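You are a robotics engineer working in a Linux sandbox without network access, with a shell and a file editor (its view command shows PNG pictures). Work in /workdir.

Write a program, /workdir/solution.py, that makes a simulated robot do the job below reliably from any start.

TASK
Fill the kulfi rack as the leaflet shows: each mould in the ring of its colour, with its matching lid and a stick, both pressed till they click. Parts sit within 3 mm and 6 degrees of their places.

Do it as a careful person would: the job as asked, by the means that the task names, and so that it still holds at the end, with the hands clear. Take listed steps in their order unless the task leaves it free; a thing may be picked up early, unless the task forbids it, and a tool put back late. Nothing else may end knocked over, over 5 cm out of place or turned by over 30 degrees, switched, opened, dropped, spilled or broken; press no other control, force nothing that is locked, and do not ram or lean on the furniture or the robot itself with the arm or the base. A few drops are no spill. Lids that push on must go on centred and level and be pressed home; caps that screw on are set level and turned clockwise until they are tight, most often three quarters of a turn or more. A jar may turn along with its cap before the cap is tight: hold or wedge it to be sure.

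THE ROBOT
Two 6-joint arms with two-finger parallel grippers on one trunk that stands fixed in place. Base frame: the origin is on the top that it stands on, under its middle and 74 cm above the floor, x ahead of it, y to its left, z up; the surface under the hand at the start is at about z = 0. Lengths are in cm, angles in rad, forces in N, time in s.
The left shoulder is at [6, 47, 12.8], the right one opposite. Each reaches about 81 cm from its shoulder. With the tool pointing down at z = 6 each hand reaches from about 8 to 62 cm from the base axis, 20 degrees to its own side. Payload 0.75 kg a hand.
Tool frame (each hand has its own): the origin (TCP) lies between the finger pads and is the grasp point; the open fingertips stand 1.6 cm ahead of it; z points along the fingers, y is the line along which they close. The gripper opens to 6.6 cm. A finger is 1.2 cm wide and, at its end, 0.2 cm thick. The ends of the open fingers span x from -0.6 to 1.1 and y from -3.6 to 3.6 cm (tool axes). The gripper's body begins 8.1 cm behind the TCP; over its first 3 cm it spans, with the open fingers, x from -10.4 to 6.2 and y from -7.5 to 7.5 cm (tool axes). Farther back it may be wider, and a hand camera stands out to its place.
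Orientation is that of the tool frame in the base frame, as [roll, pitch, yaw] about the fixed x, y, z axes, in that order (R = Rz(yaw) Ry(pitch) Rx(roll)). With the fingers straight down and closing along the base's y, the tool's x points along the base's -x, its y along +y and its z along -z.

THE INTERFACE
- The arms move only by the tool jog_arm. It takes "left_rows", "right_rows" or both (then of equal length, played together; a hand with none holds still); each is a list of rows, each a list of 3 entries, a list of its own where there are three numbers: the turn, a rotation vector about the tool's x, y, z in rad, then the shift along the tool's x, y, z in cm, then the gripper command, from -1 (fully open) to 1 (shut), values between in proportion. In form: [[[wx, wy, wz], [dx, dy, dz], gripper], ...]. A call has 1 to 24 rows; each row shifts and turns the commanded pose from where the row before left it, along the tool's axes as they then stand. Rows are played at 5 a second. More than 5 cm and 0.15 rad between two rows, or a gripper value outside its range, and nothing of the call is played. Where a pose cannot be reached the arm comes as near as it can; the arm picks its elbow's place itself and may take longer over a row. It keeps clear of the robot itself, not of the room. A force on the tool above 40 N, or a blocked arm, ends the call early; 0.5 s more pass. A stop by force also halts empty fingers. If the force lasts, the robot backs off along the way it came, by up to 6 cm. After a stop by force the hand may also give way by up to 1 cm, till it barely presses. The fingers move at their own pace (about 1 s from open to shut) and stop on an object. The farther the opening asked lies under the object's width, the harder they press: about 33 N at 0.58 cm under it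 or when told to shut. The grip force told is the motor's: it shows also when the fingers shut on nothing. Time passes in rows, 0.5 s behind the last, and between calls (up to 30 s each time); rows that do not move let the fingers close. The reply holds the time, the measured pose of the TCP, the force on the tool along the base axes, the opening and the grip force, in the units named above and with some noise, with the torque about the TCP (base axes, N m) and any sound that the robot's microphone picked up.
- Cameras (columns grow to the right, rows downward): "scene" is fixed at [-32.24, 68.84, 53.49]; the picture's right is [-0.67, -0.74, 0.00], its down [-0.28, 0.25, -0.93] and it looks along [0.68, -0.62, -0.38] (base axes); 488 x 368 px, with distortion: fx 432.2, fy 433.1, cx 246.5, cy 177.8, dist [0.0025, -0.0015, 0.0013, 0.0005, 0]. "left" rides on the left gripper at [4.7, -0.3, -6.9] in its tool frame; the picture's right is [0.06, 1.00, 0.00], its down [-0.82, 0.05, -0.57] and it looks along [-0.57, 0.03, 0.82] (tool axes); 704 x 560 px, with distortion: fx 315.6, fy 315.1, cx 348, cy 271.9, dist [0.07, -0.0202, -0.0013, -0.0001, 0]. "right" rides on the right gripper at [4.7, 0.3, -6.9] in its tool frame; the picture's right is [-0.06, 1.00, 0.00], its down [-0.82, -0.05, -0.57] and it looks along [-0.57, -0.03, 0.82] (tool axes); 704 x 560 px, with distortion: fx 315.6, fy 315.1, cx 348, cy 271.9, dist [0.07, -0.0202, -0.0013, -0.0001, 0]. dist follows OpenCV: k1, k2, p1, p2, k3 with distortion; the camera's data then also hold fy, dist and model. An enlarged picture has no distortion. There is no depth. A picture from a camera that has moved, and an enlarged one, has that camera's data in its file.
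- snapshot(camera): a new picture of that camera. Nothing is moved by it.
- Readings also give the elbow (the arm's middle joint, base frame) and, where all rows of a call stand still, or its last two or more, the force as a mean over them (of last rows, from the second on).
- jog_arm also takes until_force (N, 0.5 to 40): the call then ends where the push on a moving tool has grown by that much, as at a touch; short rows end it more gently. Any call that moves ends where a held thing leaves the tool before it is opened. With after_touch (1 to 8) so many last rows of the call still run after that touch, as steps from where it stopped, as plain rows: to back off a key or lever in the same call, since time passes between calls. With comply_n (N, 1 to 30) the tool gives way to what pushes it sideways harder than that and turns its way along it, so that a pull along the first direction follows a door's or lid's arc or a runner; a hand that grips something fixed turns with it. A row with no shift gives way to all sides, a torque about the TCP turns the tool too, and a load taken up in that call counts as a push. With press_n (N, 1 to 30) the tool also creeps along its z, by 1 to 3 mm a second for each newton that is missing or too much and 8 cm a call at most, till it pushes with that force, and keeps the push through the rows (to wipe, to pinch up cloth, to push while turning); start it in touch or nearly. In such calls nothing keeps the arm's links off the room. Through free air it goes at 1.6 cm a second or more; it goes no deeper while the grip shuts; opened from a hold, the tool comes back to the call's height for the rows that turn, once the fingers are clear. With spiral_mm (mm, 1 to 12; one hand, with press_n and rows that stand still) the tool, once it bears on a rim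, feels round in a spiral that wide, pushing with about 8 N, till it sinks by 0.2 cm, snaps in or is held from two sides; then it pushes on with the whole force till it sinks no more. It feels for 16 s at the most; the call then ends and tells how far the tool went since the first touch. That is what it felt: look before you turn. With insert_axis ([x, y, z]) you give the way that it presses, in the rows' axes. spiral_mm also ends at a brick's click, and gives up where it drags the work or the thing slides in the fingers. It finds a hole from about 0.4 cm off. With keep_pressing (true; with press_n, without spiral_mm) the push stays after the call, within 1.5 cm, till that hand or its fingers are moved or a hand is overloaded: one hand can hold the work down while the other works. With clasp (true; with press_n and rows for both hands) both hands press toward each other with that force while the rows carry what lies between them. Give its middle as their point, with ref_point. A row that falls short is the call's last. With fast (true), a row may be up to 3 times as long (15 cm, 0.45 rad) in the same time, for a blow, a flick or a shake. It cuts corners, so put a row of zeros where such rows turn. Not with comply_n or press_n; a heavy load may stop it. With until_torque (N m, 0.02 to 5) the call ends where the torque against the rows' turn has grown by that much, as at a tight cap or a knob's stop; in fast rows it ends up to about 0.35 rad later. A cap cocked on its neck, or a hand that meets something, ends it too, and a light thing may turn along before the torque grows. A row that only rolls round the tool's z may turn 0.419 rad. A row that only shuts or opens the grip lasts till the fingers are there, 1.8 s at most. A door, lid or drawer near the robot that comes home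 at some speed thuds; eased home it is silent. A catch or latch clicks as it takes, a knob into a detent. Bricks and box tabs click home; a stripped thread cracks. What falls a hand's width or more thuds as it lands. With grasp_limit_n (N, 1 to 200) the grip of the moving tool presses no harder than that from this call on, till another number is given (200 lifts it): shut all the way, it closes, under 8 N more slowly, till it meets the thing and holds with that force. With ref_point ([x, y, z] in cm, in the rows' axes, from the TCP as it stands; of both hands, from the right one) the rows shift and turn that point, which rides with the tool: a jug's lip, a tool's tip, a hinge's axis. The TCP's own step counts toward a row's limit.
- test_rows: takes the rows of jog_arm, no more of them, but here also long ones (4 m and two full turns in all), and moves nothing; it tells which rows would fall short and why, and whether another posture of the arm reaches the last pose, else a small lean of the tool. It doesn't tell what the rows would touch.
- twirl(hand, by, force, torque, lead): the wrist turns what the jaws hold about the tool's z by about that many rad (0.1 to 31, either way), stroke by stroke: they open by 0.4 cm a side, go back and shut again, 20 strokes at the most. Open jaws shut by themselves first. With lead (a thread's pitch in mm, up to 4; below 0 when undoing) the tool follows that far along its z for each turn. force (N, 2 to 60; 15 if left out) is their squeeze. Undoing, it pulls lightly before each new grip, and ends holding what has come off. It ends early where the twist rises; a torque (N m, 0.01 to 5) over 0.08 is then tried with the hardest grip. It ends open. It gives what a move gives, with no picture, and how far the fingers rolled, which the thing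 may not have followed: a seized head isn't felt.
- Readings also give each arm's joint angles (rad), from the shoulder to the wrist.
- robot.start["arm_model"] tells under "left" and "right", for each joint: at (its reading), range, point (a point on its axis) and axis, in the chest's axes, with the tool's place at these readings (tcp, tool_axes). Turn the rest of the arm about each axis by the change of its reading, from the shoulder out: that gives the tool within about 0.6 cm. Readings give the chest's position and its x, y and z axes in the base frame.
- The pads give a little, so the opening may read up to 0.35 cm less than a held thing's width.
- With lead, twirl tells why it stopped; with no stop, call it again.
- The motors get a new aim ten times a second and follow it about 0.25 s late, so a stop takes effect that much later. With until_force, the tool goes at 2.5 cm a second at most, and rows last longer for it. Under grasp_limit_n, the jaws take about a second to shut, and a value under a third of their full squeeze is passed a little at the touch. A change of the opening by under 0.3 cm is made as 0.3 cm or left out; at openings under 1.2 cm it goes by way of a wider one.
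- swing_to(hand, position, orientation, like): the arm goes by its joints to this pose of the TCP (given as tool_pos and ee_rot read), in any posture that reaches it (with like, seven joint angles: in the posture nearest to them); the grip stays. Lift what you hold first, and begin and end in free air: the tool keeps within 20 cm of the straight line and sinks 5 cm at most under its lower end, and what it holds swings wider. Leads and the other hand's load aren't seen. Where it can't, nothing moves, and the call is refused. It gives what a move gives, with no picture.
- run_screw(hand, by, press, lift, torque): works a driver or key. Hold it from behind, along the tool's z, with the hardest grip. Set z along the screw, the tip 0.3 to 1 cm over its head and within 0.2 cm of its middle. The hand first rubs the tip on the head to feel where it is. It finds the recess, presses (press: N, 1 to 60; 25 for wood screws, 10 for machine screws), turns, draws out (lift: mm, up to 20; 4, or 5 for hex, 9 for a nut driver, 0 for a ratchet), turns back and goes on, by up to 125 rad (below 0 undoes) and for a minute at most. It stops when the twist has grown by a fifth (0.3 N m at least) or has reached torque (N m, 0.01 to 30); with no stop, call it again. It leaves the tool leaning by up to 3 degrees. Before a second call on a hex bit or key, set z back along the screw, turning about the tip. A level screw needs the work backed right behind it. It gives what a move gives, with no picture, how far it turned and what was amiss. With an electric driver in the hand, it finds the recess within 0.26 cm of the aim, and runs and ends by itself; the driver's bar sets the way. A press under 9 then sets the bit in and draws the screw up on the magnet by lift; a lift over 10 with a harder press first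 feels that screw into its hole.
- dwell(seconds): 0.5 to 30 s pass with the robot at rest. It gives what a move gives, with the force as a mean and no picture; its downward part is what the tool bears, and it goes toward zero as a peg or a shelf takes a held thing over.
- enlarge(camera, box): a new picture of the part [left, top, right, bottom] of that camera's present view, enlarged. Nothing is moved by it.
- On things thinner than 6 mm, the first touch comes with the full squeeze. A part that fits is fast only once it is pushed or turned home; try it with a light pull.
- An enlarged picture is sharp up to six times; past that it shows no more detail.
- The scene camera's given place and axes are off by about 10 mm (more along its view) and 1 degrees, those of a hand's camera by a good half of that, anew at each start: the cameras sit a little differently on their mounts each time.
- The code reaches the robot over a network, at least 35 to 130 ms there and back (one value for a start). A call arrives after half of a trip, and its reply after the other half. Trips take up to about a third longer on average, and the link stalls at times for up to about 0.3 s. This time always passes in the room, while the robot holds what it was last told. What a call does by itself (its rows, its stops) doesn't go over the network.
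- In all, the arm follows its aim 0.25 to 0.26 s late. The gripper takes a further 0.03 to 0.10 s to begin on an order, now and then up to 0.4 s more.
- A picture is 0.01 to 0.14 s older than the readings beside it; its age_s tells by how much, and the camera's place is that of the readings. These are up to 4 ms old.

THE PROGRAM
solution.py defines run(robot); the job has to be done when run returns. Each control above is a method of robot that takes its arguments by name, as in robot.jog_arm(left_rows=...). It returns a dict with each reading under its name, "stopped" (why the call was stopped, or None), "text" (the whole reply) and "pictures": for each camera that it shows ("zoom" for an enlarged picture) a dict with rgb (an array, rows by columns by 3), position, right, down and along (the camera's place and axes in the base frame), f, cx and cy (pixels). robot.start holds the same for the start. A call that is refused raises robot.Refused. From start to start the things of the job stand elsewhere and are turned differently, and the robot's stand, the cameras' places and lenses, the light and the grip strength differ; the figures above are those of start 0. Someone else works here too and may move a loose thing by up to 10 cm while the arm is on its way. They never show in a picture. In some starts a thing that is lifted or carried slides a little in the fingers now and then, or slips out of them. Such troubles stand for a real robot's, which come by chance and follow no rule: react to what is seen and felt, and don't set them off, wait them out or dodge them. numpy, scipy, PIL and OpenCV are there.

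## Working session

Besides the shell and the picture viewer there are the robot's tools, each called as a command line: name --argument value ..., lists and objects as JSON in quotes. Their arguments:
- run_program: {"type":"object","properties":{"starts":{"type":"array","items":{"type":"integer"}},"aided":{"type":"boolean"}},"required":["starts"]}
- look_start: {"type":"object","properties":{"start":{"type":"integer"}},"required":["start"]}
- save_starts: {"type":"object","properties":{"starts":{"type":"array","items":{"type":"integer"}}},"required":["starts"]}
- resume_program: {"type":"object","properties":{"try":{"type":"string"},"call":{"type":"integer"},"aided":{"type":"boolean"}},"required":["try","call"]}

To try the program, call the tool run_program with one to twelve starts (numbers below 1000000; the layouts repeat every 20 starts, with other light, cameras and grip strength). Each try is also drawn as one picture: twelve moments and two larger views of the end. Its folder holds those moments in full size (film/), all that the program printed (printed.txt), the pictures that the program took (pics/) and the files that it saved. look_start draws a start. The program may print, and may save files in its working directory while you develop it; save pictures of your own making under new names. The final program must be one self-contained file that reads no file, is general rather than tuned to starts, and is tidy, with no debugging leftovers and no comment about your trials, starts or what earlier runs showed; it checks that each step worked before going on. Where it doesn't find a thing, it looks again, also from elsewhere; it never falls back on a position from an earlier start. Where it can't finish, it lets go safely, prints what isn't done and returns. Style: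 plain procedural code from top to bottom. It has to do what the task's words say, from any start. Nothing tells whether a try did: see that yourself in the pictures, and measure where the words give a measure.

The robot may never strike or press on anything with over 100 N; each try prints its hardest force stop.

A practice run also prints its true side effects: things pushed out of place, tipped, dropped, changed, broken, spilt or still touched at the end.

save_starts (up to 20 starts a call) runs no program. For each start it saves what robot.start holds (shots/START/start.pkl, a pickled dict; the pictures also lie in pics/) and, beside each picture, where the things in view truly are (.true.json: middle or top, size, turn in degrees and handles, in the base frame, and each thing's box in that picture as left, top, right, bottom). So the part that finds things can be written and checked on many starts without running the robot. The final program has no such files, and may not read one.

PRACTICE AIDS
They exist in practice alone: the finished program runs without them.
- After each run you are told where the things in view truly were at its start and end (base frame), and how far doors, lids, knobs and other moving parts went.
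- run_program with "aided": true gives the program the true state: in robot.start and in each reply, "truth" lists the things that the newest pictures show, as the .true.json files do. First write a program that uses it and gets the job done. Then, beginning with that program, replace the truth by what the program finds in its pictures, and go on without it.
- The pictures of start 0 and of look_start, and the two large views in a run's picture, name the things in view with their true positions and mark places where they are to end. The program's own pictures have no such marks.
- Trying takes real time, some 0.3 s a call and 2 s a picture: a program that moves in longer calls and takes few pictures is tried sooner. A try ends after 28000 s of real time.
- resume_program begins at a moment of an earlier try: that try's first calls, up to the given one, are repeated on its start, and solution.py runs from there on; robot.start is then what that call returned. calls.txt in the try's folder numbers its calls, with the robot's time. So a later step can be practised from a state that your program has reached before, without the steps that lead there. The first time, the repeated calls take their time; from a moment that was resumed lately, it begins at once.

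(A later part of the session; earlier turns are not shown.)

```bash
        facing = turn(-rot[:, 1] * lean) @ rot
        pose = seat[0] + seat[1][:, 2] * (height + foot) - facing @ (hold[0] + hold[1][:, 2] * foot), facing
        if wrist_distance(arm, pose) < WRIST_REACH + 1.3:
            break
    return pose


def look_past_load(arm, contours_of):
    """Take a picture, correct the hold by it, and return it with what lies behind the load disregarded."""
    view, load = look(arm), arm["load"]
    load["hold"] = spot_held(view, contours_of, load["colour"], load["hold"]) or load["hold"]
    return without(view, *[body_points(held_pose(view["tool"], load["hold"]), body) for body in BODIES[load["kind"]]])


def line_up(arm, scene, colour):
    """Bring the load just over its seat in a ring, by pictures that show both; returns the seat, or None if it was not seen."""
    kind, way = arm["load"]["kind"], along(bearing(arm, ring_place(scene, colour))[0])
    for index, (back, height) in enumerate(PARTS[kind]["stations"]):
        if not holding(arm):
            return None
        view = look_past_load(arm, seated_contours if index > 2 else HELD[kind])
        rack_seen = spot_rack(view, scene, index > 0)
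        seat, seat_seen = spot_seat(view, scene, kind, colour)
        if not (rack_seen or seat_seen):
            return None
        pos, rot = over_seat(arm, seat, height)
        settle(arm, pos - way * back, rot, 0.1 if index > 0 else 0.4)
        note("station", kind, colour, index, held_pose(tool_pose(arm), arm["load"]["hold"])[0] - seat[0] - UP * height + way * back)
    return seat


def lower(arm, seat):
    """Lower the load onto its seat, till it meets something or is there; tells whether it came all the way down."""
    part = PARTS[arm["load"]["kind"]]
    for height in part["descent"]:
        touched = step_to(arm, *over_seat(arm, seat, height))
        reached = (held_pose(tool_pose(arm), arm["load"]["hold"])[0] - seat[0]) @ seat[1][:, 2]
        note("lower", arm["load"]["kind"], arm["load"]["colour"], height, held_pose(tool_pose(arm), arm["load"]["hold"])[0] - seat[0] - UP * height)
        if touched or reached > height + 0.9:
            break
    return reached < part["sunk"]


def put_down(arm, place, rot):
    """Stand the load on the table, or where it was taken from, and let go."""
    kind = arm["load"]["kind"]
    travel(arm, carry_pose(kind, place, rot))
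    for aside in (0.0, 0.25, -0.25):
        if holding(arm):
            look_past_load(arm, HELD[kind])
            seat = (place + aside * along(bearing(arm, place)[0]), EYE)
            settle(arm, *over_seat(arm, seat, PARTS[kind]["stations"][-1][1]))
            if lower(arm, seat) or kind != "stick":
                break
    let_go(arm)


def set_in(arm, scene, colour):
    """Set the load in a ring and let go; if that fails, it goes back where it was taken from. Tells whether it was set in."""
    load = arm["load"]
    for aside in (0.0, 0.0, 0.25, -0.25, 0.0):
        target = ring_place(scene, colour)
        if not holding(arm) or lean_for(arm, load["kind"], target) > load["lean"] + 0.08:
            break
        travel(arm, viewing_pose(arm, load["kind"], target, load["lean"]))
        seat = line_up(arm, scene, colour)
        if seat and lower(arm, (seat[0] + aside * along(bearing(arm, target)[0]), seat[1])) and holding(arm):
            let_go(arm)
            return True
        note("RESULT set in", load["kind"], colour, "seat", seat is not None, "held", holding(arm), False)
        lift(arm)
        if holding(arm) and not seat:
            find_rack(arm, scene)
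    if holding(arm):
        put_down(arm, load["place"], load["rot"])
    else:
        let_go(arm)
    return False


def inspect(arm, scene, kind, colour):
    """Hover over a ring; returns the pose of the part of this kind that stands there, or None, and the tool's rotation."""
    for back in (2.5, 0.0, 4.0):
        over = ring_place(scene, colour, PARTS[kind]["seat"] + PARTS[kind]["top"] + 6.5)
        heading, lean = bearing(arm, over)[0], least_lean(arm, over)
        go_to(arm, (over - along(heading) * (back + 6 * lean), attitude(heading, lean)))
        view = look(arm)
        if not spot_rack(view, scene, False):
            find_rack(arm, scene)
            continue
        pose = spot_placed(view, scene, kind, colour)
        if pose:
            break
    else:
        pose = None
    return pose, attitude(heading, lean)


def record(scene, kind, colour, place):
    """Note that a part has left its place for a ring."""
    scene["waiting"][kind] = [item for item in scene["waiting"][kind] if item[1] is not place]
    scene["levels"][colour] = PARTS[kind]["level"]


def look_again(arms, scene, kind, colour):
    """Search anew for a part that is not where it was. Its tray may have moved, and all on it."""
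    survey(arms, scene, kind, colour)
    if kind == "lid":
        survey(arms, scene, "stick", colour)


def hand_over(arms, scene, kind, colour, places):
    """Bring a part that no arm can both take and set in to where the other arm can take it; tells whether there is a way.

    A stick goes into another ring's lid, any other part onto the table.
    """
    target = ring_place(scene, colour)
    if kind == "stick":
        vias = [via for via in missing(scene, kind) if via != colour and choose_move(arms, scene, kind, places, ring_place(scene, via), MOST_LEAN)
                and choose_move(arms, scene, kind, [ring_place(scene, via, PARTS[kind]["seat"])], target, MOST_LEAN)]
        if vias:
            put_in(arms, scene, kind, min(vias, key=lambda via: max(lean_for(arm, kind, ring_place(scene, via)) for arm in arms)))
        return bool(vias)
    for spot in halfway_spots(arms, scene, kind):
        move = choose_move(arms, scene, kind, places, spot, MOST_LEAN)
        if move and choose_move(arms, scene, kind, [spot], target, MOST_LEAN):
            arm, place, (rot, last, lean) = move
            make_way(arms, arm)
            if take(arm, kind, colour, place, rot, lean):
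                put_down(arm, spot, last)
                scene["waiting"][kind] = [(name, spot if name == colour else other) for name, other in scene["waiting"][kind]]
            else:
                look_again(arms, scene, kind, colour)
            return True
    return False


def put_in(arms, scene, kind, colour):
    """Bring a part of this kind into a ring, and see that it stands there."""
    name = "any" if kind == "stick" else colour
    for _ in range(10):
        target = ring_place(scene, colour)
        places = [place for other, place in scene["waiting"][kind] if other == name]
        loose = {via: ring_place(scene, via, PARTS[kind]["seat"]) for via in RINGS
                 if kind == "stick" and via not in missing(scene, kind) and (kind, via) not in scene["clicked"]}
        if not places:
            look_again(arms, scene, kind, colour)
            if not any(other == name for other, _ in scene["waiting"][kind]):
                raise RuntimeError(f"no {kind} for the {colour} ring was found")
            continue
        move = choose_move(arms, scene, kind, places, target, MOST_LEAN)
        move = move or choose_move(arms, scene, kind, [loose[via] for via in loose if handy(arms, kind, loose[via])], target, MOST_LEAN)
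        if not move and hand_over(arms, scene, kind, colour, places):
            continue
        move = move or choose_move(arms, scene, kind, places, target, 1.0)
        if not move:
            raise RuntimeError(f"there is no way to bring a {kind} to the {colour} ring")
        arm, place, (rot, _, lean) = move
        via = next((via for via in loose if loose[via] is place), None)
        make_way(arms, arm)
        clicks = arm["clicks"]
        if take(arm, kind, name, place, rot, lean):
            if via:
                scene["levels"][via] -= 1
            if set_in(arm, scene, colour):
                view = look(arm)
                if spot_placed(view, scene, kind, colour) or inspect(arm, scene, kind, colour)[0]:
                    record(scene, kind, colour, place)
                    if arm["clicks"] > clicks:
                        scene["clicked"].add((kind, colour))
                    return
        note("RESULT put in", kind, colour, False)
        if via:
            scene["levels"][via] = PARTS[kind]["level"] - (inspect(arm, scene, kind, via)[0] is None)
        else:
            look_again(arms, scene, kind, colour)
    raise RuntimeError(f"the {kind} for the {colour} ring could not be set in")


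def handy(arms, kind, place):
    return max(lean_for(arm, kind, place) for arm in arms) < MOST_LEAN


def press_lid(arm, scene, colour, rot):
    """Press a lid home with the fingertips on both sides of its collar; tells whether it clicked."""
    collar = ring_place(scene, colour, PARTS["stick"]["seat"])
    settle(arm, collar + UP * 2.25 - rot @ FINGERTIP, rot, 0.15)
    view = look(arm)
    spot_rack(view, scene, True)
    (collar, _), seen = spot_seat(view, scene, "stick", colour)
    if seen:
        settle(arm, collar + UP * 0.35 - rot @ FINGERTIP, rot, 0.12)
    clicked = seen and press_home(arm)
    withdraw(arm, 3.0)
    return clicked


def press_stick(arm, place, rot):
    """Grip a stick that stands in a lid and press it home; tells whether it clicked."""
    for height in (3.8, 1.2):
        settle(arm, *raised(grasp_pose("stick", place, rot), height), 0.12)
        (place, _), support = spot_part(look(arm), stick_contours, "any", place, 1.0)
        if support < 0.5:
            return False
    settle(arm, *grasp_pose("stick", place, rot), 0.12)
    set_fingers(arm, 0.0)
    clicked = abs(arm["width"] - PARTS["stick"]["width"]) < 0.45 and press_home(arm)
    set_fingers(arm, 3.0)
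    withdraw(arm, 4.5)
    return clicked


def press_in(arms, scene, kind, colour):
    """Press the lid or the stick of a ring till it clicks; one that is not there is fetched first."""
    for _ in range(4):
        if (kind, colour) in scene["clicked"]:
            return
        over = ring_place(scene, colour, SAFE_HEIGHT)
        arm = min(arms, key=lambda arm: least_lean(arm, over) + 0.3 * (arm is arms[1]))
        make_way(arms, arm)
        arm["opening"] = 2.8 if kind == "lid" else 3.4
        pose, rot = inspect(arm, scene, kind, colour)
        if pose is None:
            scene["levels"][colour] = PARTS[kind]["level"] - 1
            put_in(arms, scene, kind, colour)
        elif press_lid(arm, scene, colour, rot) if kind == "lid" else press_stick(arm, pose[0], rot):
            scene["clicked"].add((kind, colour))
        note("RESULT press", kind, colour, pose is not None, (kind, colour) in scene["clicked"])


# ---------------------------------------------------------------- the job

def farthest_first(arm, scene, colours):
    """Rings in the order that keeps the filled ones out from under a leaning hand."""
    return sorted(colours, key=lambda colour: -bearing(arm, ring_place(scene, colour))[1])


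def fill_rack(arms, scene):
    left, right = arms
    for arm in arms:
        fix_aim(arm)
    park(left)
    calibrate(right, scene)
    survey(arms, scene, "lid")
    survey(arms, scene, "stick")
    park(right)
    calibrate(left, scene)
    survey(arms, scene, "mould")
    checkpoint("surveyed", arms, scene)
    for group in MOULD_STEPS:
        for colour in farthest_first(left, scene, group):
            put_in(arms, scene, "mould", colour)
    for kind in ("lid", "stick"):
        checkpoint(kind, arms, scene)
        while missing(scene, kind):
            put_in(arms, scene, kind, farthest_first(right, scene, missing(scene, kind))[0])
        checkpoint(kind + "press", arms, scene)
        for colour in farthest_first(left, scene, RINGS):
            press_in(arms, scene, kind, colour)


def run(robot):
    arms = [make_arm(robot, "left"), make_arm(robot, "right")]
    scene = {"waiting": {kind: [] for kind in PARTS}, "levels": dict.fromkeys(RINGS, 0), "clicked": set(), "trays": []}
    try:
        fill_rack(arms, scene)
    except (RuntimeError, robot.Refused) as trouble:
        print(f"Stopped: {trouble}.")
    for arm in arms:
        if holding(arm):
            put_down(arm, arm["load"]["place"], arm["load"]["rot"])
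        park(arm)
    undone = [f"{colour} ring: no {kind}" for kind in PARTS for colour in missing(scene, kind)]
    undone += [f"{colour} ring: no click from the {kind}" for kind in ("lid", "stick") for colour in RINGS
               if colour not in missing(scene, kind) and (kind, colour) not in scene["clicked"]]
    print("Not done: " + "; ".join(undone) if undone else "The rack is filled, and all lids and sticks have clicked.")
E
python3 - <<'E'
p='/workdir/src/a_head.py'; s=open(p).read()
s=s.replace("SEAT, BLOCK_TOP, SAFE_HEIGHT = 10.55, 5.0, 20.0","SEAT, BLOCK_TOP, TRAY_FLOOR, SAFE_HEIGHT = 10.55, 5.0, 0.5, 20.0")
s=s.replace("SHAFT = ((-4.5, 0.145), (-4.07, 0.308), (0.0, 0.308))\n","SHAFT = ((-4.5, 0.145), (-4.07, 0.308), (0.0, 0.308))\nBODIES = {\"mould\": (MOULD,), \"lid\": (LID,), \"stick\": (SHAFT, FLANGE)}\n")
s=s.replace("HAND_LENGTH, WRIST_REACH = 20.0, 58.5\n","HAND_LENGTH, WRIST_REACH = 20.0, 58.5\n# With more lean than this, the hand's camera loses sight of what lies under the fingers.\nMOST_LEAN = np.radians(39)\n")
open(p,'w').write(s)
p='/workdir/src/c_see.py'; s=open(p).read()
s=s.replace('def find_edges(','''STANDING = {"mould": mould_contours, "lid": lid_contours, "stick": stick_contours}
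HELD = {**STANDING, "stick": whole_stick_contours}


def find_edges(''')
open(p,'w').write(s)
p='/workdir/src/z_dev.py'; s=open(p).read()
s=s.replace('''def checkpoint(name, left, right, scene):''','def checkpoint(name, arms, scene):').replace("for a in (left, right)], scene))","for a in arms], scene))")
s=s.replace('''LOG["n"], (left, right), scene = pickle.loads(base64.b64decode(STATE))
            left["robot"] = right["robot"] = robot
            resume(left, right, scene)''','''LOG["n"], arms, scene = pickle.loads(base64.b64decode(STATE))
            arms[0]["robot"] = arms[1]["robot"] = robot
            resume(arms, scene)''')
open(p,'w').write(s)
E
cat > tmp/t30.py <<'E'
# planner over the 20 layouts, with mock moves
import sys; sys.path.insert(0,'tmp')
from dbg import *
S=load(); S['note']=lambda *a:0; out=[]
def truth(n):
    T={}
    for c in ('scene','left','right'):
        for t in json.load(open(f'shots/{n}/pics/000_{c}.true.json'))['things']: T[t['name']+str(t['centre'])]=t
    sc={'waiting':{k:[] for k in S['PARTS']},'levels':dict.fromkeys(S['RINGS'],0),'clicked':set(),'trays':[]}
    for t in T.values():
        nm=t['name']; c=t['centre']
        if nm=='kulfi rack': sc['rack']=(np.array([c[0],c[1],5.6]),S['turn'](S['UP']*np.radians(t['yaw']))); continue
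        k='mould' if nm.endswith('kulfi mould') else 'lid' if nm.endswith('lid') else 'stick' if 'stick' in nm else None
        if k: p=np.array([c[0],c[1],S['PARTS'][k]['rest']]); sc['waiting'][k].append(('any' if k=='stick' else nm.split()[0],p)); sc['trays'].append(p)
    return sc
def take(arm,kind,colour,place,rot,lean):
    sw=np.degrees(np.arctan2(-rot[0,1],rot[1,1])-S['bearing'](arm,place)[0]); out.append(f"{arm['side'][0].upper()}{kind[0]}{colour[0]}:{np.degrees(lean):.0f}/{(sw+180)%360-180:.0f}"); return True
def put_down(arm,spot,last): out.append(f'>{spot[0]:.0f},{spot[1]:.0f}')
def again(*a): raise RuntimeError('missing in truth')
S.update(take=take,set_in=lambda a,s,c:out.append('>'+c[0]) or True,put_down=put_down,look=lambda a:None,spot_placed=lambda *a:1,make_way=lambda *a:0,look_again=again)
for n in map(int,sys.argv[1:]) if len(sys.argv)>1 else range(20):
    st=pickle.load(open(f'shots/{n}/start.pkl','rb')); sc=truth(n); arms=[S['make_arm'](rb(st),s) for s in('left','right')]; out.clear(); t0=time.time()
    for k in S['PARTS']:
        for _ in range(8):
            m=S['missing'](sc,k)
            if not m: break
            c=S['farthest_first'](arms[k!='mould'],sc,m)[0]
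            try: S['put_in'](arms,sc,k,c)
            except RuntimeError as e: out.append(f'[{k[0]}{c[0]} {str(e)[:10]}]'); sc['levels'][c]=S['PARTS'][k]['level']
    print(n,' '.join(out).replace(' >','>'),f'{time.time()-t0:.0f}s')
E
python3 tmp/t30.py 2>&1 | cut -c1-330 | head -40
```

```text
0 Lmg:17/0>g Lmp:13/10>p Lmy:13/0>y Lmb:0/0>b Lmo:0/0>o Rlo:0/20>o Rlp:3/-120>p Rlb:0/0>b Rly:3/40>y Rlg:0/40>g Rsa:9/0>o Rsa:3/0>p Rsa:0/0>b Rsa:0/0>y Rsa:0/10>g 1s
1 Lmb:21/0>b Lmg:21/0>g Lmo:5/0>o Lmy:0/0>y Lmp:0/0>p Rlg:41/-100>g Rly:35/-50>y Rlp:31/-110>p Rlb:21/-40>b Rlo:17/20>o Rsa:21/0>o Lsa:15/0>g Rsa:39/20>y Rsa:37/20>p Rsa:27/0>b Rsa:21/0>o 1s
2 Lmg:7/0>g Lmb:0/0>b Lmy:0/0>y Lmo:0/0>o Lmp:0/0>p Rlp:41/-90>p Rly:39/-70>y Rlg:36/-140>g Rlo:23/-30>o Rlb:21/30>b Rsa:27/0>b Lsa:0/0>p Rsa:27/0>b Lsa:0/0>y Rsa:27/0>b Lsa:0/0>g Rsa:29/0>o Rsa:27/0>b 1s
3 Lmp:0/0>p Lmy:0/0>y Lmg:0/0>g Lmo:0/0>o Lmb:0/0>b Llo:43/20>o Rlp:41/-120>p Rlb:30/130>b Rly:27/-70>y Rlg:15/-140>g Rsa:19/0>g Lsa:0/0>o Rsa:19/0>g Lsa:0/0>p Rsa:37/20>b Rsa:31/0>y Rsa:19/0>g 3s
4 Lmo:21/0>o Lmp:19/0>p Lmb:9/0>b Lmy:0/0>y Lmg:0/0>g Rlg:36/-140>g Rlb:35/-50>b Rly:19/20>y Rlo:16/0>o Rlp:0/50>p Rsa:23/0>o Lsa:17/0>g Rsa:41/20>b Rsa:25/0>y Rsa:23/0>o Rsa:7/0>p 1s
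5 Lmp:17/0>p Lmo:15/0>o Lmy:0/0>y Lmb:0/0>b Lmg:0/0>g Rlb:41/-40>b Rlg:37/-110>g Rlo:22/-20>o Rly:23/30>y Rlp:7/-130>p Rsa:13/0>p Lsa:11/0>b Rsa:13/0>p Lsa:11/0>g Rsa:31/0>o Rsa:27/0>y Rsa:13/0>p 1s
6 Lmp:0/0>p Lmy:0/0>y Lmo:0/0>o Lmg:0/0>g Lmb:0/0>b Rlo:30/-20>o Llb:27/-20>b Rlp:17/-140>p Rlg:17/-140>g Rly:15/0>y Rsa:37/20>o Rsa:37/20>b Rsa:21/0>p Rsa:21/0>g Rsa:21/0>y 1s
7 Lmg:0/0>g Lmb:0/0>b Lmy:0/0>y Lmo:0/0>o Lmp:0/0>p Rlp:22/-140>42,4 Llp:9/30>p Rlo:29/-50>o Rly:26/20>y Rlb:13/0>b Rlg:13/-140>g Rsa:17/0>g Lsa:0/0>p Rsa:35/10>o Rsa:33/0>y Rsa:17/0>b Rsa:17/0>g 2s
8 Lmg:31/0>g Lmy:21/0>y Lmp:13/0>p Lmb:11/0>b Lmo:0/0>o [lp there is n] Rlo:39/-30>o Rly:33/-70>y Rlb:19/40>b Rlg:15/-130>g Rsa:21/0>g Lsa:25/0>p Rsa:21/0>g Lsa:25/0>o Rsa:37/20>y Rsa:25/0>b Rsa:21/0>g 3s
9 Lmp:9/0>p Lmo:0/0>o Lmy:0/0>y Lmb:0/0>b Lmg:0/0>g Rlb:31/-30>b Rlg:23/-120>g Rlo:23/-20>o Rly:13/0>y Rlp:0/50>p Rsa:37/10>b Rsa:29/0>g Rsa:27/0>o Rsa:17/0>y Rsa:9/0>p 1s
10 Lmo:0/0>o Lmb:0/0>b Lmp:0/0>p Lmy:0/0>y Lmg:0/0>g Rlg:23/-130>40,4 Llg:4/10>g Rlb:29/-50>b Rly:29/-40>y Rlp:13/-130>p Rlo:13/-10>o Rsa:17/0>o Lsa:0/0>g Rsa:35/10>b Rsa:35/10>y Rsa:19/0>p Rsa:17/0>o 2s
11 Lmp:11/0>p Lmo:0/0>o Lmy:0/0>y Lmb:0/0>b Lmg:0/0>g Rlb:30/40>b Rlo:27/-20>o Rlg:21/-120>g Rly:15/0>y Rlp:9/-130>p Rsa:39/20>b Rsa:33/0>o Rsa:27/0>g Rsa:19/0>y Rsa:15/0>p 1s
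12 Lmg:17/0>g Lmb:9/0>b Lmy:0/0>y Lmo:0/0>o Lmp:0/0>p Rlp:46/-80>p Rly:43/-70>y Rlg:39/-90>g Rlo:26/-30>o Rlb:23/-30>b Rsa:29/0>b Lsa:5/0>p Rsa:29/0>b Lsa:5/0>y Rsa:29/0>b Lsa:13/0>g Rsa:33/0>o Rsa:29/0>b 5s
13 Lmg:0/0>g Lmb:0/0>b Lmo:0/0>o Lmy:0/0>y Lmp:0/0>p Rlp:33/-90>p Rly:29/-70>y Rlg:24/-140>g Rlo:15/-10>o Rlb:11/0>b Rsa:37/20>p Rsa:33/0>y Rsa:33/0>g Rsa:19/0>o Rsa:17/0>b 1s
14 Lmo:11/0>o Lmb:0/0>b Lmp:0/0>p Lmy:0/0>y Lmg:0/0>g Rlg:45/-90>g Rlb:33/-50>b Rly:25/-30>y Rlo:13/-20>o Rlp:5/-130>p Rsa:19/0>o Lsa:5/0>g Rsa:37/20>b Rsa:29/0>y Rsa:19/0>o Rsa:11/0>p 3s
15 Lmp:19/0>p Lmo:0/0>o Lmy:0/0>y Lmb:0/0>b Lmg:0/0>g Rlb:30/40>b Rlo:28/-20>o Rlg:17/-130>g Rly:15/0>y Rlp:15/-130>p Rsa:37/10>b Rsa:35/10>o Rsa:23/0>g Rsa:21/0>y Rsa:19/0>p 1s
16 Lmp:9/0>p Lmo:0/0>o Lmy:0/0>y Lmb:0/0>b Lmg:0/0>g Rlb:37/-40>b Rlg:31/-120>g Rlo:22/-20>o Rly:17/20>y Rlp:5/-130>p Rsa:41/20>b Rsa:37/20>g Rsa:29/0>o Rsa:23/0>y Rsa:11/0>p 1s
17 Lmp:0/0>p Lmy:0/0>y Lmo:0/0>o Lmg:0/0>g Lmb:0/0>b Llo:31/20>o Llb:19/-30>b Rlp:20/-140>p Rly:15/20>y Rlg:11/-130>g Rsa:39/20>o Rsa:33/0>b Rsa:27/0>p Rsa:21/0>y [sg missing in] 1s
18 Lmp:0/0>p Lmy:0/0>y Lmg:0/0>g Lmo:0/0>o Lmb:0/0>b Rlo:32/-20>o Rlp:25/-130>p Rlb:25/30>b Rly:15/30>y Rlg:7/-140>g Rsa:39/20>o Rsa:31/0>p Rsa:31/0>b Rsa:21/0>y Rsa:13/0>g 1s
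19 Lmb:0/0>b Lmo:0/0>o Lmg:0/0>g Lmy:0/0>y Lmp:0/0>p Rlg:33/-140>g Rly:23/-40>y Rlp:15/-140>p Rlb:15/0>b Rlo:16/-20>o Rsa:39/10>g Rsa:29/0>y Rsa:21/0>p Rsa:19/0>b Rsa:11/0>o 1s
```

```bash
cd /workdir; ls; ls src tmp; wc -l src/*; cat src/a_head.py src/b_arm.py
```

```text
pics
runs
shots
solution.py
src
start0
tmp
src:
a_head.py
b_arm.py
c_see.py
c_spot.py
d_plan.py
e_survey.py
f_steps.py
z_dev.py

tmp:
a.png
b.png
b1.py
b2.py
b3.py
build.py
c.png
c.py
crop.py
dbg.py
fing.py
geo.py
hands.png
hold
k.py
kin.py
lag.py
lag2.py
n.py
o1.txt
o2.txt
prof.py
r1.py
r2.py
r3.py
r4.py
r5.py
r6.py
r7.py
r8.py
rack.py
s.py
scenes0.png
scenes1.png
shape.py
sp.pkl
src_v1
src_v2
st.py
t1.py
t10.py
t11.py
t12.py
t13.py
t14.py
t15.py
t16.py
t17.py
t18.py
t19.py
t2.py
t20.py
t21.py
t22.py
t23.py
t3.py
t30.py
t4.py
t5.py
t6.py
t7.py
t8.py
t9.py
v.py
vis.py
  107 src/a_head.py
  171 src/b_arm.py
  359 src/c_see.py
   68 src/c_spot.py
  156 src/d_plan.py
  113 src/e_survey.py
  334 src/f_steps.py
   57 src/z_dev.py
 1365 total
"""Fill the kulfi rack: moulds into their rings, then lids, then sticks.

Lengths are in cm and angles in rad. A pose is a pair (position, rotation matrix) in the base frame.
"""
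import cv2
import numpy as np
from scipy.spatial.transform import Rotation

UP = np.array([0.0, 0.0, 1.0])
EYE = np.eye(3)

# Hue and its tolerance, in degrees.
HUES = {"pink": (335, 22), "yellow": (46, 10), "green": (120, 35), "orange": (20, 10), "blue": (215, 16)}

# The rack: ring centres on its top plate, and the leaflet's two groups of moulds.
RINGS = {"pink": (-7.6, 3.3), "yellow": (0.0, 3.3), "green": (7.6, 3.3), "orange": (-3.8, -3.3), "blue": (3.8, -3.3)}
MOULD_STEPS = (("green", "yellow", "pink"), ("blue", "orange"))
RACK_TOP, RING_OUTER, RING_INNER = 5.6, 2.89, 2.09
SEAT, BLOCK_TOP, TRAY_FLOOR, SAFE_HEIGHT = 10.55, 5.0, 0.5, 20.0

# Convex sections of the parts as (height, radius), from a mould's rim, a lid's lower edge, a stick's flange.
MOULD = ((-9.7, 1.35), (-1.25, 2.25), (-0.1, 2.25), (0.0, 2.165))
BORE, FILLING, LID_DEPTH = 2.047, -0.59, 0.85
LID = ((0.0, 2.6), (1.13, 2.6), (1.27, 2.53), (1.62, 0.8))
COLLAR = (0.49, 0.8)
FLANGE = ((0.0, 0.85), (0.25, 0.85), (0.55, 0.6))
HANDLE = ((0.55, 0.6), (3.87, 0.65), (4.3, 0.5))
SHAFT = ((-4.5, 0.145), (-4.07, 0.308), (0.0, 0.308))
BODIES = {"mould": (MOULD,), "lid": (LID,), "stick": (SHAFT, FLANGE)}

# For each kind of part: its level in the rack; its height where it waits, when carried and when at home; its radius and its top;
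# where it is gripped, along the fingers and up the part; its width there and how far the fingers open for it;
# the places (back, up) over its seat that it is brought to after each look; the heights by which it is then lowered;
# and the height below which it must have come to be let go.
PARTS = {
    "mould": {"level": 1, "rest": 10.1, "carry": 23.3, "seat": SEAT, "radius": 2.25, "top": 0.0,
              "pad": 0.6, "grip": -0.6, "width": 4.5, "open": 6.6,
              "stations": ((0, 12.5), (0, 6.8), (0, 3.0), (0, 1.0)), "descent": (0.4, 0.0, -0.2), "sunk": 0.7},
    "lid": {"level": 2, "rest": 0.4, "carry": 14.5, "seat": SEAT - LID_DEPTH, "radius": 2.6, "top": 1.9,
            "pad": 1.2, "grip": 0.85, "width": 5.2, "open": 6.6,
            "stations": ((3, 4.0), (0, 2.8), (0, 1.8)), "descent": (1.3, 0.9, 0.5, 0.1, -0.2), "sunk": 0.45},
    "stick": {"level": 3, "rest": 5.0, "carry": 21.0, "seat": SEAT - LID_DEPTH + LID[-1][0], "radius": 0.85, "top": 4.5,
              "pad": 0.9, "grip": 1.8, "width": 1.2, "open": 3.6,
              "stations": ((3, 6.0), (0, 5.6), (0, 5.3)), "descent": (4.8, 4.3, 3.7, 2.8, 1.8, 0.9, 0.4), "sunk": 1.5},
}

# The middle of the fingertips in the tool's axes, and each joint's stiffness in N cm per rad.
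FINGERTIP = np.array([0.37, 0.0, 1.63])
STIFFNESS = np.array([60, 240, 250, 12, 70, 10]) * 100.0
JOINTS = [0, 1, 3, 4, 5, 6]
HAND_LENGTH, WRIST_REACH = 20.0, 58.5
# With more lean than this, the hand's camera loses sight of what lies under the fingers.
MOST_LEAN = np.radians(39)


def turn(vector):
    return Rotation.from_rotvec(vector).as_matrix()


def turn_vector(rot):
    return Rotation.from_matrix(rot).as_rotvec()


def unit(vector):
    return vector / np.linalg.norm(vector, axis=-1, keepdims=True)


def levelling(axis):
    """The least rotation that brings an axis upright."""
    cross = np.cross(axis, UP)
    return turn(cross / max(np.linalg.norm(cross), 1e-9) * np.arctan2(np.linalg.norm(cross), axis[2]))


def lean_of(rot):
    return np.arccos(np.clip(rot[2, 2], -1, 1))


def attitude(heading, lean):
    """The tool pointing down, leaning forward along a heading, its closing line level."""
    return turn(UP * heading) @ turn([0, -lean, 0]) @ np.diag([-1.0, 1.0, -1.0])


def along(heading):
    return np.array([np.cos(heading), np.sin(heading), 0.0])


def at_height(place, height):
    return np.array([place[0], place[1], height], float)


def raised(pose, height):
    return pose[0] + UP * height, pose[1]


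def held_pose(tool, hold):
    """A held thing's pose, from the tool's pose and the thing's pose in the tool's axes."""
    return tool[0] + tool[1] @ hold[0], tool[1] @ hold[1]


def hold_of(tool, thing):
    return tool[1].T @ (thing[0] - tool[0]), tool[1].T @ thing[1]


def circle(height, radius, count=48):
    angle = np.arange(count) * 2 * np.pi / count
    return np.c_[radius * np.cos(angle), radius * np.sin(angle), np.full(count, height)]


# ---------------------------------------------------------------- arms

def make_arm(robot, side):
    """All that is known of one arm: its chain, its last aim and the corrections found by looking."""
    start = robot.start
    model, chest = start["arm_model"][side], np.array(start["chest position"])
    arm = {"robot": robot, "side": side, "zero": np.array(model["at"])[JOINTS],
           "points": np.array(model["point"])[JOINTS] + chest, "axes": unit(np.array(model["axis"])[JOINTS]),
           "range": np.array(model["range"])[JOINTS],
           "home": (np.array(model["tcp"]) + chest, turn(turn_vector(np.array(model["tool_axes"]).T))),
           "skew": EYE, "offset": np.zeros(3), "play": np.zeros(6), "opening": 6.6, "clicks": 0,
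           "parked": False, "aim_known": False, "load": None}
    take_readings(arm, start)
    arm["aim"] = arm["read"]
    arm["mount_given"] = arm["mount"] = hold_of(arm["read"], camera_pose(start["pictures"][side]))
    return arm


def take_readings(arm, reply):
    side = arm["side"]
    arm["read"] = (np.array(reply[side + "_tool_pos"]), Rotation.from_euler("xyz", reply[side + "_ee_rot"]).as_matrix())
    arm["angles"] = list(reply[side + "_joint angles"])
    arm["joints"] = inverse(arm, *arm["read"], np.array(arm["angles"])[JOINTS])
    arm["width"] = reply[side + "_gripper_width"]
    arm["force"] = np.array(reply[side + "_force"])
    arm["clicks"] += "snap" in str(reply.get("heard"))


def fix_aim(arm):
    """Command outright the pose that the arm is thought to aim at, since all rows count from the commanded pose."""
    robot, (pos, rot) = arm["robot"], arm["aim"]
    try:
        take_readings(arm, robot.swing_to(hand=arm["side"], position=pos.tolist(), like=arm["angles"],
                                          orientation=Rotation.from_matrix(rot).as_euler("xyz").tolist()))
        arm["aim_known"] = True
    except robot.Refused:
        arm["aim_known"] = False


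def forward(arm, joints):
    """The tool's pose and the Jacobian at these joint angles."""
    rot, shift, axes, points = EYE, np.zeros(3), [], []
    for axis, point, step in zip(arm["axes"], arm["points"], turn(arm["axes"] * (joints - arm["zero"])[:, None])):
        axes.append(rot @ axis)
        points.append(rot @ point + shift)
        shift, rot = shift + rot @ (point - step @ point), rot @ step
    pos = rot @ arm["home"][0] + shift
    return pos, rot @ arm["home"][1], np.vstack([np.cross(axes, pos - np.array(points)).T, np.transpose(axes)])


def inverse(arm, pos, rot, joints):
    """The joint angles for a pose, found from nearby ones."""
    weight = np.array([1, 1, 1, 20, 20, 20.0])
    for _ in range(25):
        at, facing, jacobian = forward(arm, joints)
        error = np.r_[pos - at, turn_vector(rot @ facing.T)] * weight
        if np.abs(error).max() < 0.002:
            break
        jacobian = jacobian * weight[:, None]
        step = np.linalg.solve(jacobian.T @ jacobian + 0.2 * np.eye(6), jacobian.T @ error)
        joints = joints + step / max(1.0, np.abs(step).max() / 0.4)
    return joints


def bearing(arm, place):
    """The heading and the level distance from an arm's shoulder to a place."""
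    way = place[:2] - arm["points"][1][:2]
    return np.arctan2(way[1], way[0]), np.linalg.norm(way)


def dead_band(arm):
    """Half the play that friction leaves each joint; the shoulder's grows with the reach."""
    return np.array([3.0, 0.28 * bearing(arm, arm["read"][0])[1] - 2, 8.0, 3.0, 4.5, 3.0]) * 1e-3


def tool_pose(arm):
    """Where the tool truly is, as far as the pictures have shown."""
    return arm["read"][0] + arm["offset"], arm["skew"] @ arm["read"][1]


def joint_lag(arm):
    return inverse(arm, *arm["aim"], arm["joints"]) - arm["joints"]


def play_rows(arm, aims, pace=3.0):
    """Lead the commanded pose in straight lines through the given poses; tells whether the arm was stopped."""
    side, rows, (pos, rot) = arm["side"], [], arm["aim"]
    command = float(np.clip(1 - arm["opening"] / 3.3, -1, 1))
    for next_pos, next_rot in aims:
        spin, shift = turn_vector(rot.T @ next_rot), next_pos - pos
        count = int(max(1, np.ceil(np.linalg.norm(shift) / pace), np.ceil(np.linalg.norm(spin) / 0.12)))
        for _ in range(count):
            rows.append([(spin / count).tolist(), (rot.T @ shift / count).tolist(), command])
            rot = rot @ turn(spin / count)
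        pos = next_pos
    lag = joint_lag(arm)
    for first in range(0, len(rows), 24):
        reply = arm["robot"].jog_arm(**{side + "_rows": rows[first:first + 24]})
        take_readings(arm, reply)
        if reply["stopped"]:
            pos, rot = arm["read"]
            break
        if any("out of reach" in key for key in reply):
            (pos, rot, _), arm["aim_known"] = forward(arm, arm["joints"] + lag), False
            break
    arm["aim"], arm["parked"] = (pos, rot), False
    arm["play"] = np.clip(arm["play"] + joint_lag(arm) - lag, -dead_band(arm), dead_band(arm))
    return bool(reply["stopped"])


def sag(arm, place):
    return bearing(arm, place)[1] ** 2 / 2500


def travel(arm, *poses, pace=3.0):
    """Go through true poses in free air, allowing for the arm's sag but not for the last millimetres."""
    stopped = play_rows(arm, [(pos - arm["offset"] + UP * sag(arm, pos), arm["skew"].T @ rot) for pos, rot in poses], pace)
    if not arm["aim_known"]:
        fix_aim(arm)
    return stopped


def step_to(arm, pos, rot, pace=1.0):
    """A short move to a true pose, with each joint led across its dead band; tells whether the tool met something.

    The shoulder sticks and jumps, so it is not turned back for a trifle: the other joints keep the tool over its place.
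    """
    band, (at, facing) = dead_band(arm), arm["read"]
    pos, rot = pos - arm["offset"], arm["skew"].T @ rot
    change = inverse(arm, pos, rot, arm["joints"]) - arm["joints"]
    if change[1] * arm["play"][1] < 0 and abs(change[1]) < 0.5 * band[1]:
        jacobian = forward(arm, arm["joints"])[2] * np.array([1, 1, 0.3, 8, 8, 8])[:, None]
        change = np.insert(np.linalg.lstsq(np.delete(jacobian, 1, 1), jacobian @ change, rcond=None)[0], 1, 0)
        pos, rot, _ = forward(arm, arm["joints"] + change)
    lead = forward(arm, arm["joints"] + change)[2] @ ((band * np.sign(change) - arm["play"]) * np.clip(np.abs(change) / 0.002 - 0.3, 0, 1))
    lag = np.clip(arm["aim"][0] - at, [-0.7, -0.7, -0.4], [0.7, 0.7, 2 * sag(arm, at) + 0.6])
    stopped = play_rows(arm, [(pos + lag + lead[:3], turn(lead[3:]) @ rot @ facing.T @ arm["aim"][1])], pace)
    return stopped or arm["force"][2] > 11


def settle(arm, pos, rot, within=0.08, tries=5):
    """Step to a true pose till the readings agree with it; the height may be off by more, the farther the arm reaches."""
    for _ in range(tries):
        touched = step_to(arm, pos, rot)
        at, facing = tool_pose(arm)
        level = abs(at[2] - pos[2]) < within + sag(arm, pos) / 5
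        if touched or (level and np.linalg.norm((at - pos)[:2]) < within and np.linalg.norm(turn_vector(facing.T @ rot)) < 0.02):
            break


def set_fingers(arm, opening):
    arm["opening"] = opening
    play_rows(arm, [arm["aim"]] * 2)


def press_home(arm):
    """Push straight down, harder step by step, till a click is heard; then ease off. Tells whether it clicked.

    Each joint is commanded as far beyond its place as its share of the push will bend it, so the tool does not skid.
    """
    (anchor, rot), lag, aside, clicks = arm["read"], joint_lag(arm), np.zeros(3), arm["clicks"]
    for push in (4, 4, *range(8, 57, 4)):
        joints = inverse(arm, np.array([*anchor[:2], arm["read"][0][2]]), rot, arm["joints"])
        aside += 0.8 * (anchor - arm["read"][0]) * [1, 1, 0]
        pos, facing, _ = forward(arm, joints + lag - forward(arm, joints)[2][2] * push / STIFFNESS)
        stopped = play_rows(arm, [(pos + aside, facing)])
        if stopped or arm["clicks"] > clicks or arm["force"][2] > 34 or anchor[2] - arm["read"][0][2] > 2.0:
            break
    play_rows(arm, [forward(arm, joints + lag)[:2]])
    return arm["clicks"] > clicks
```

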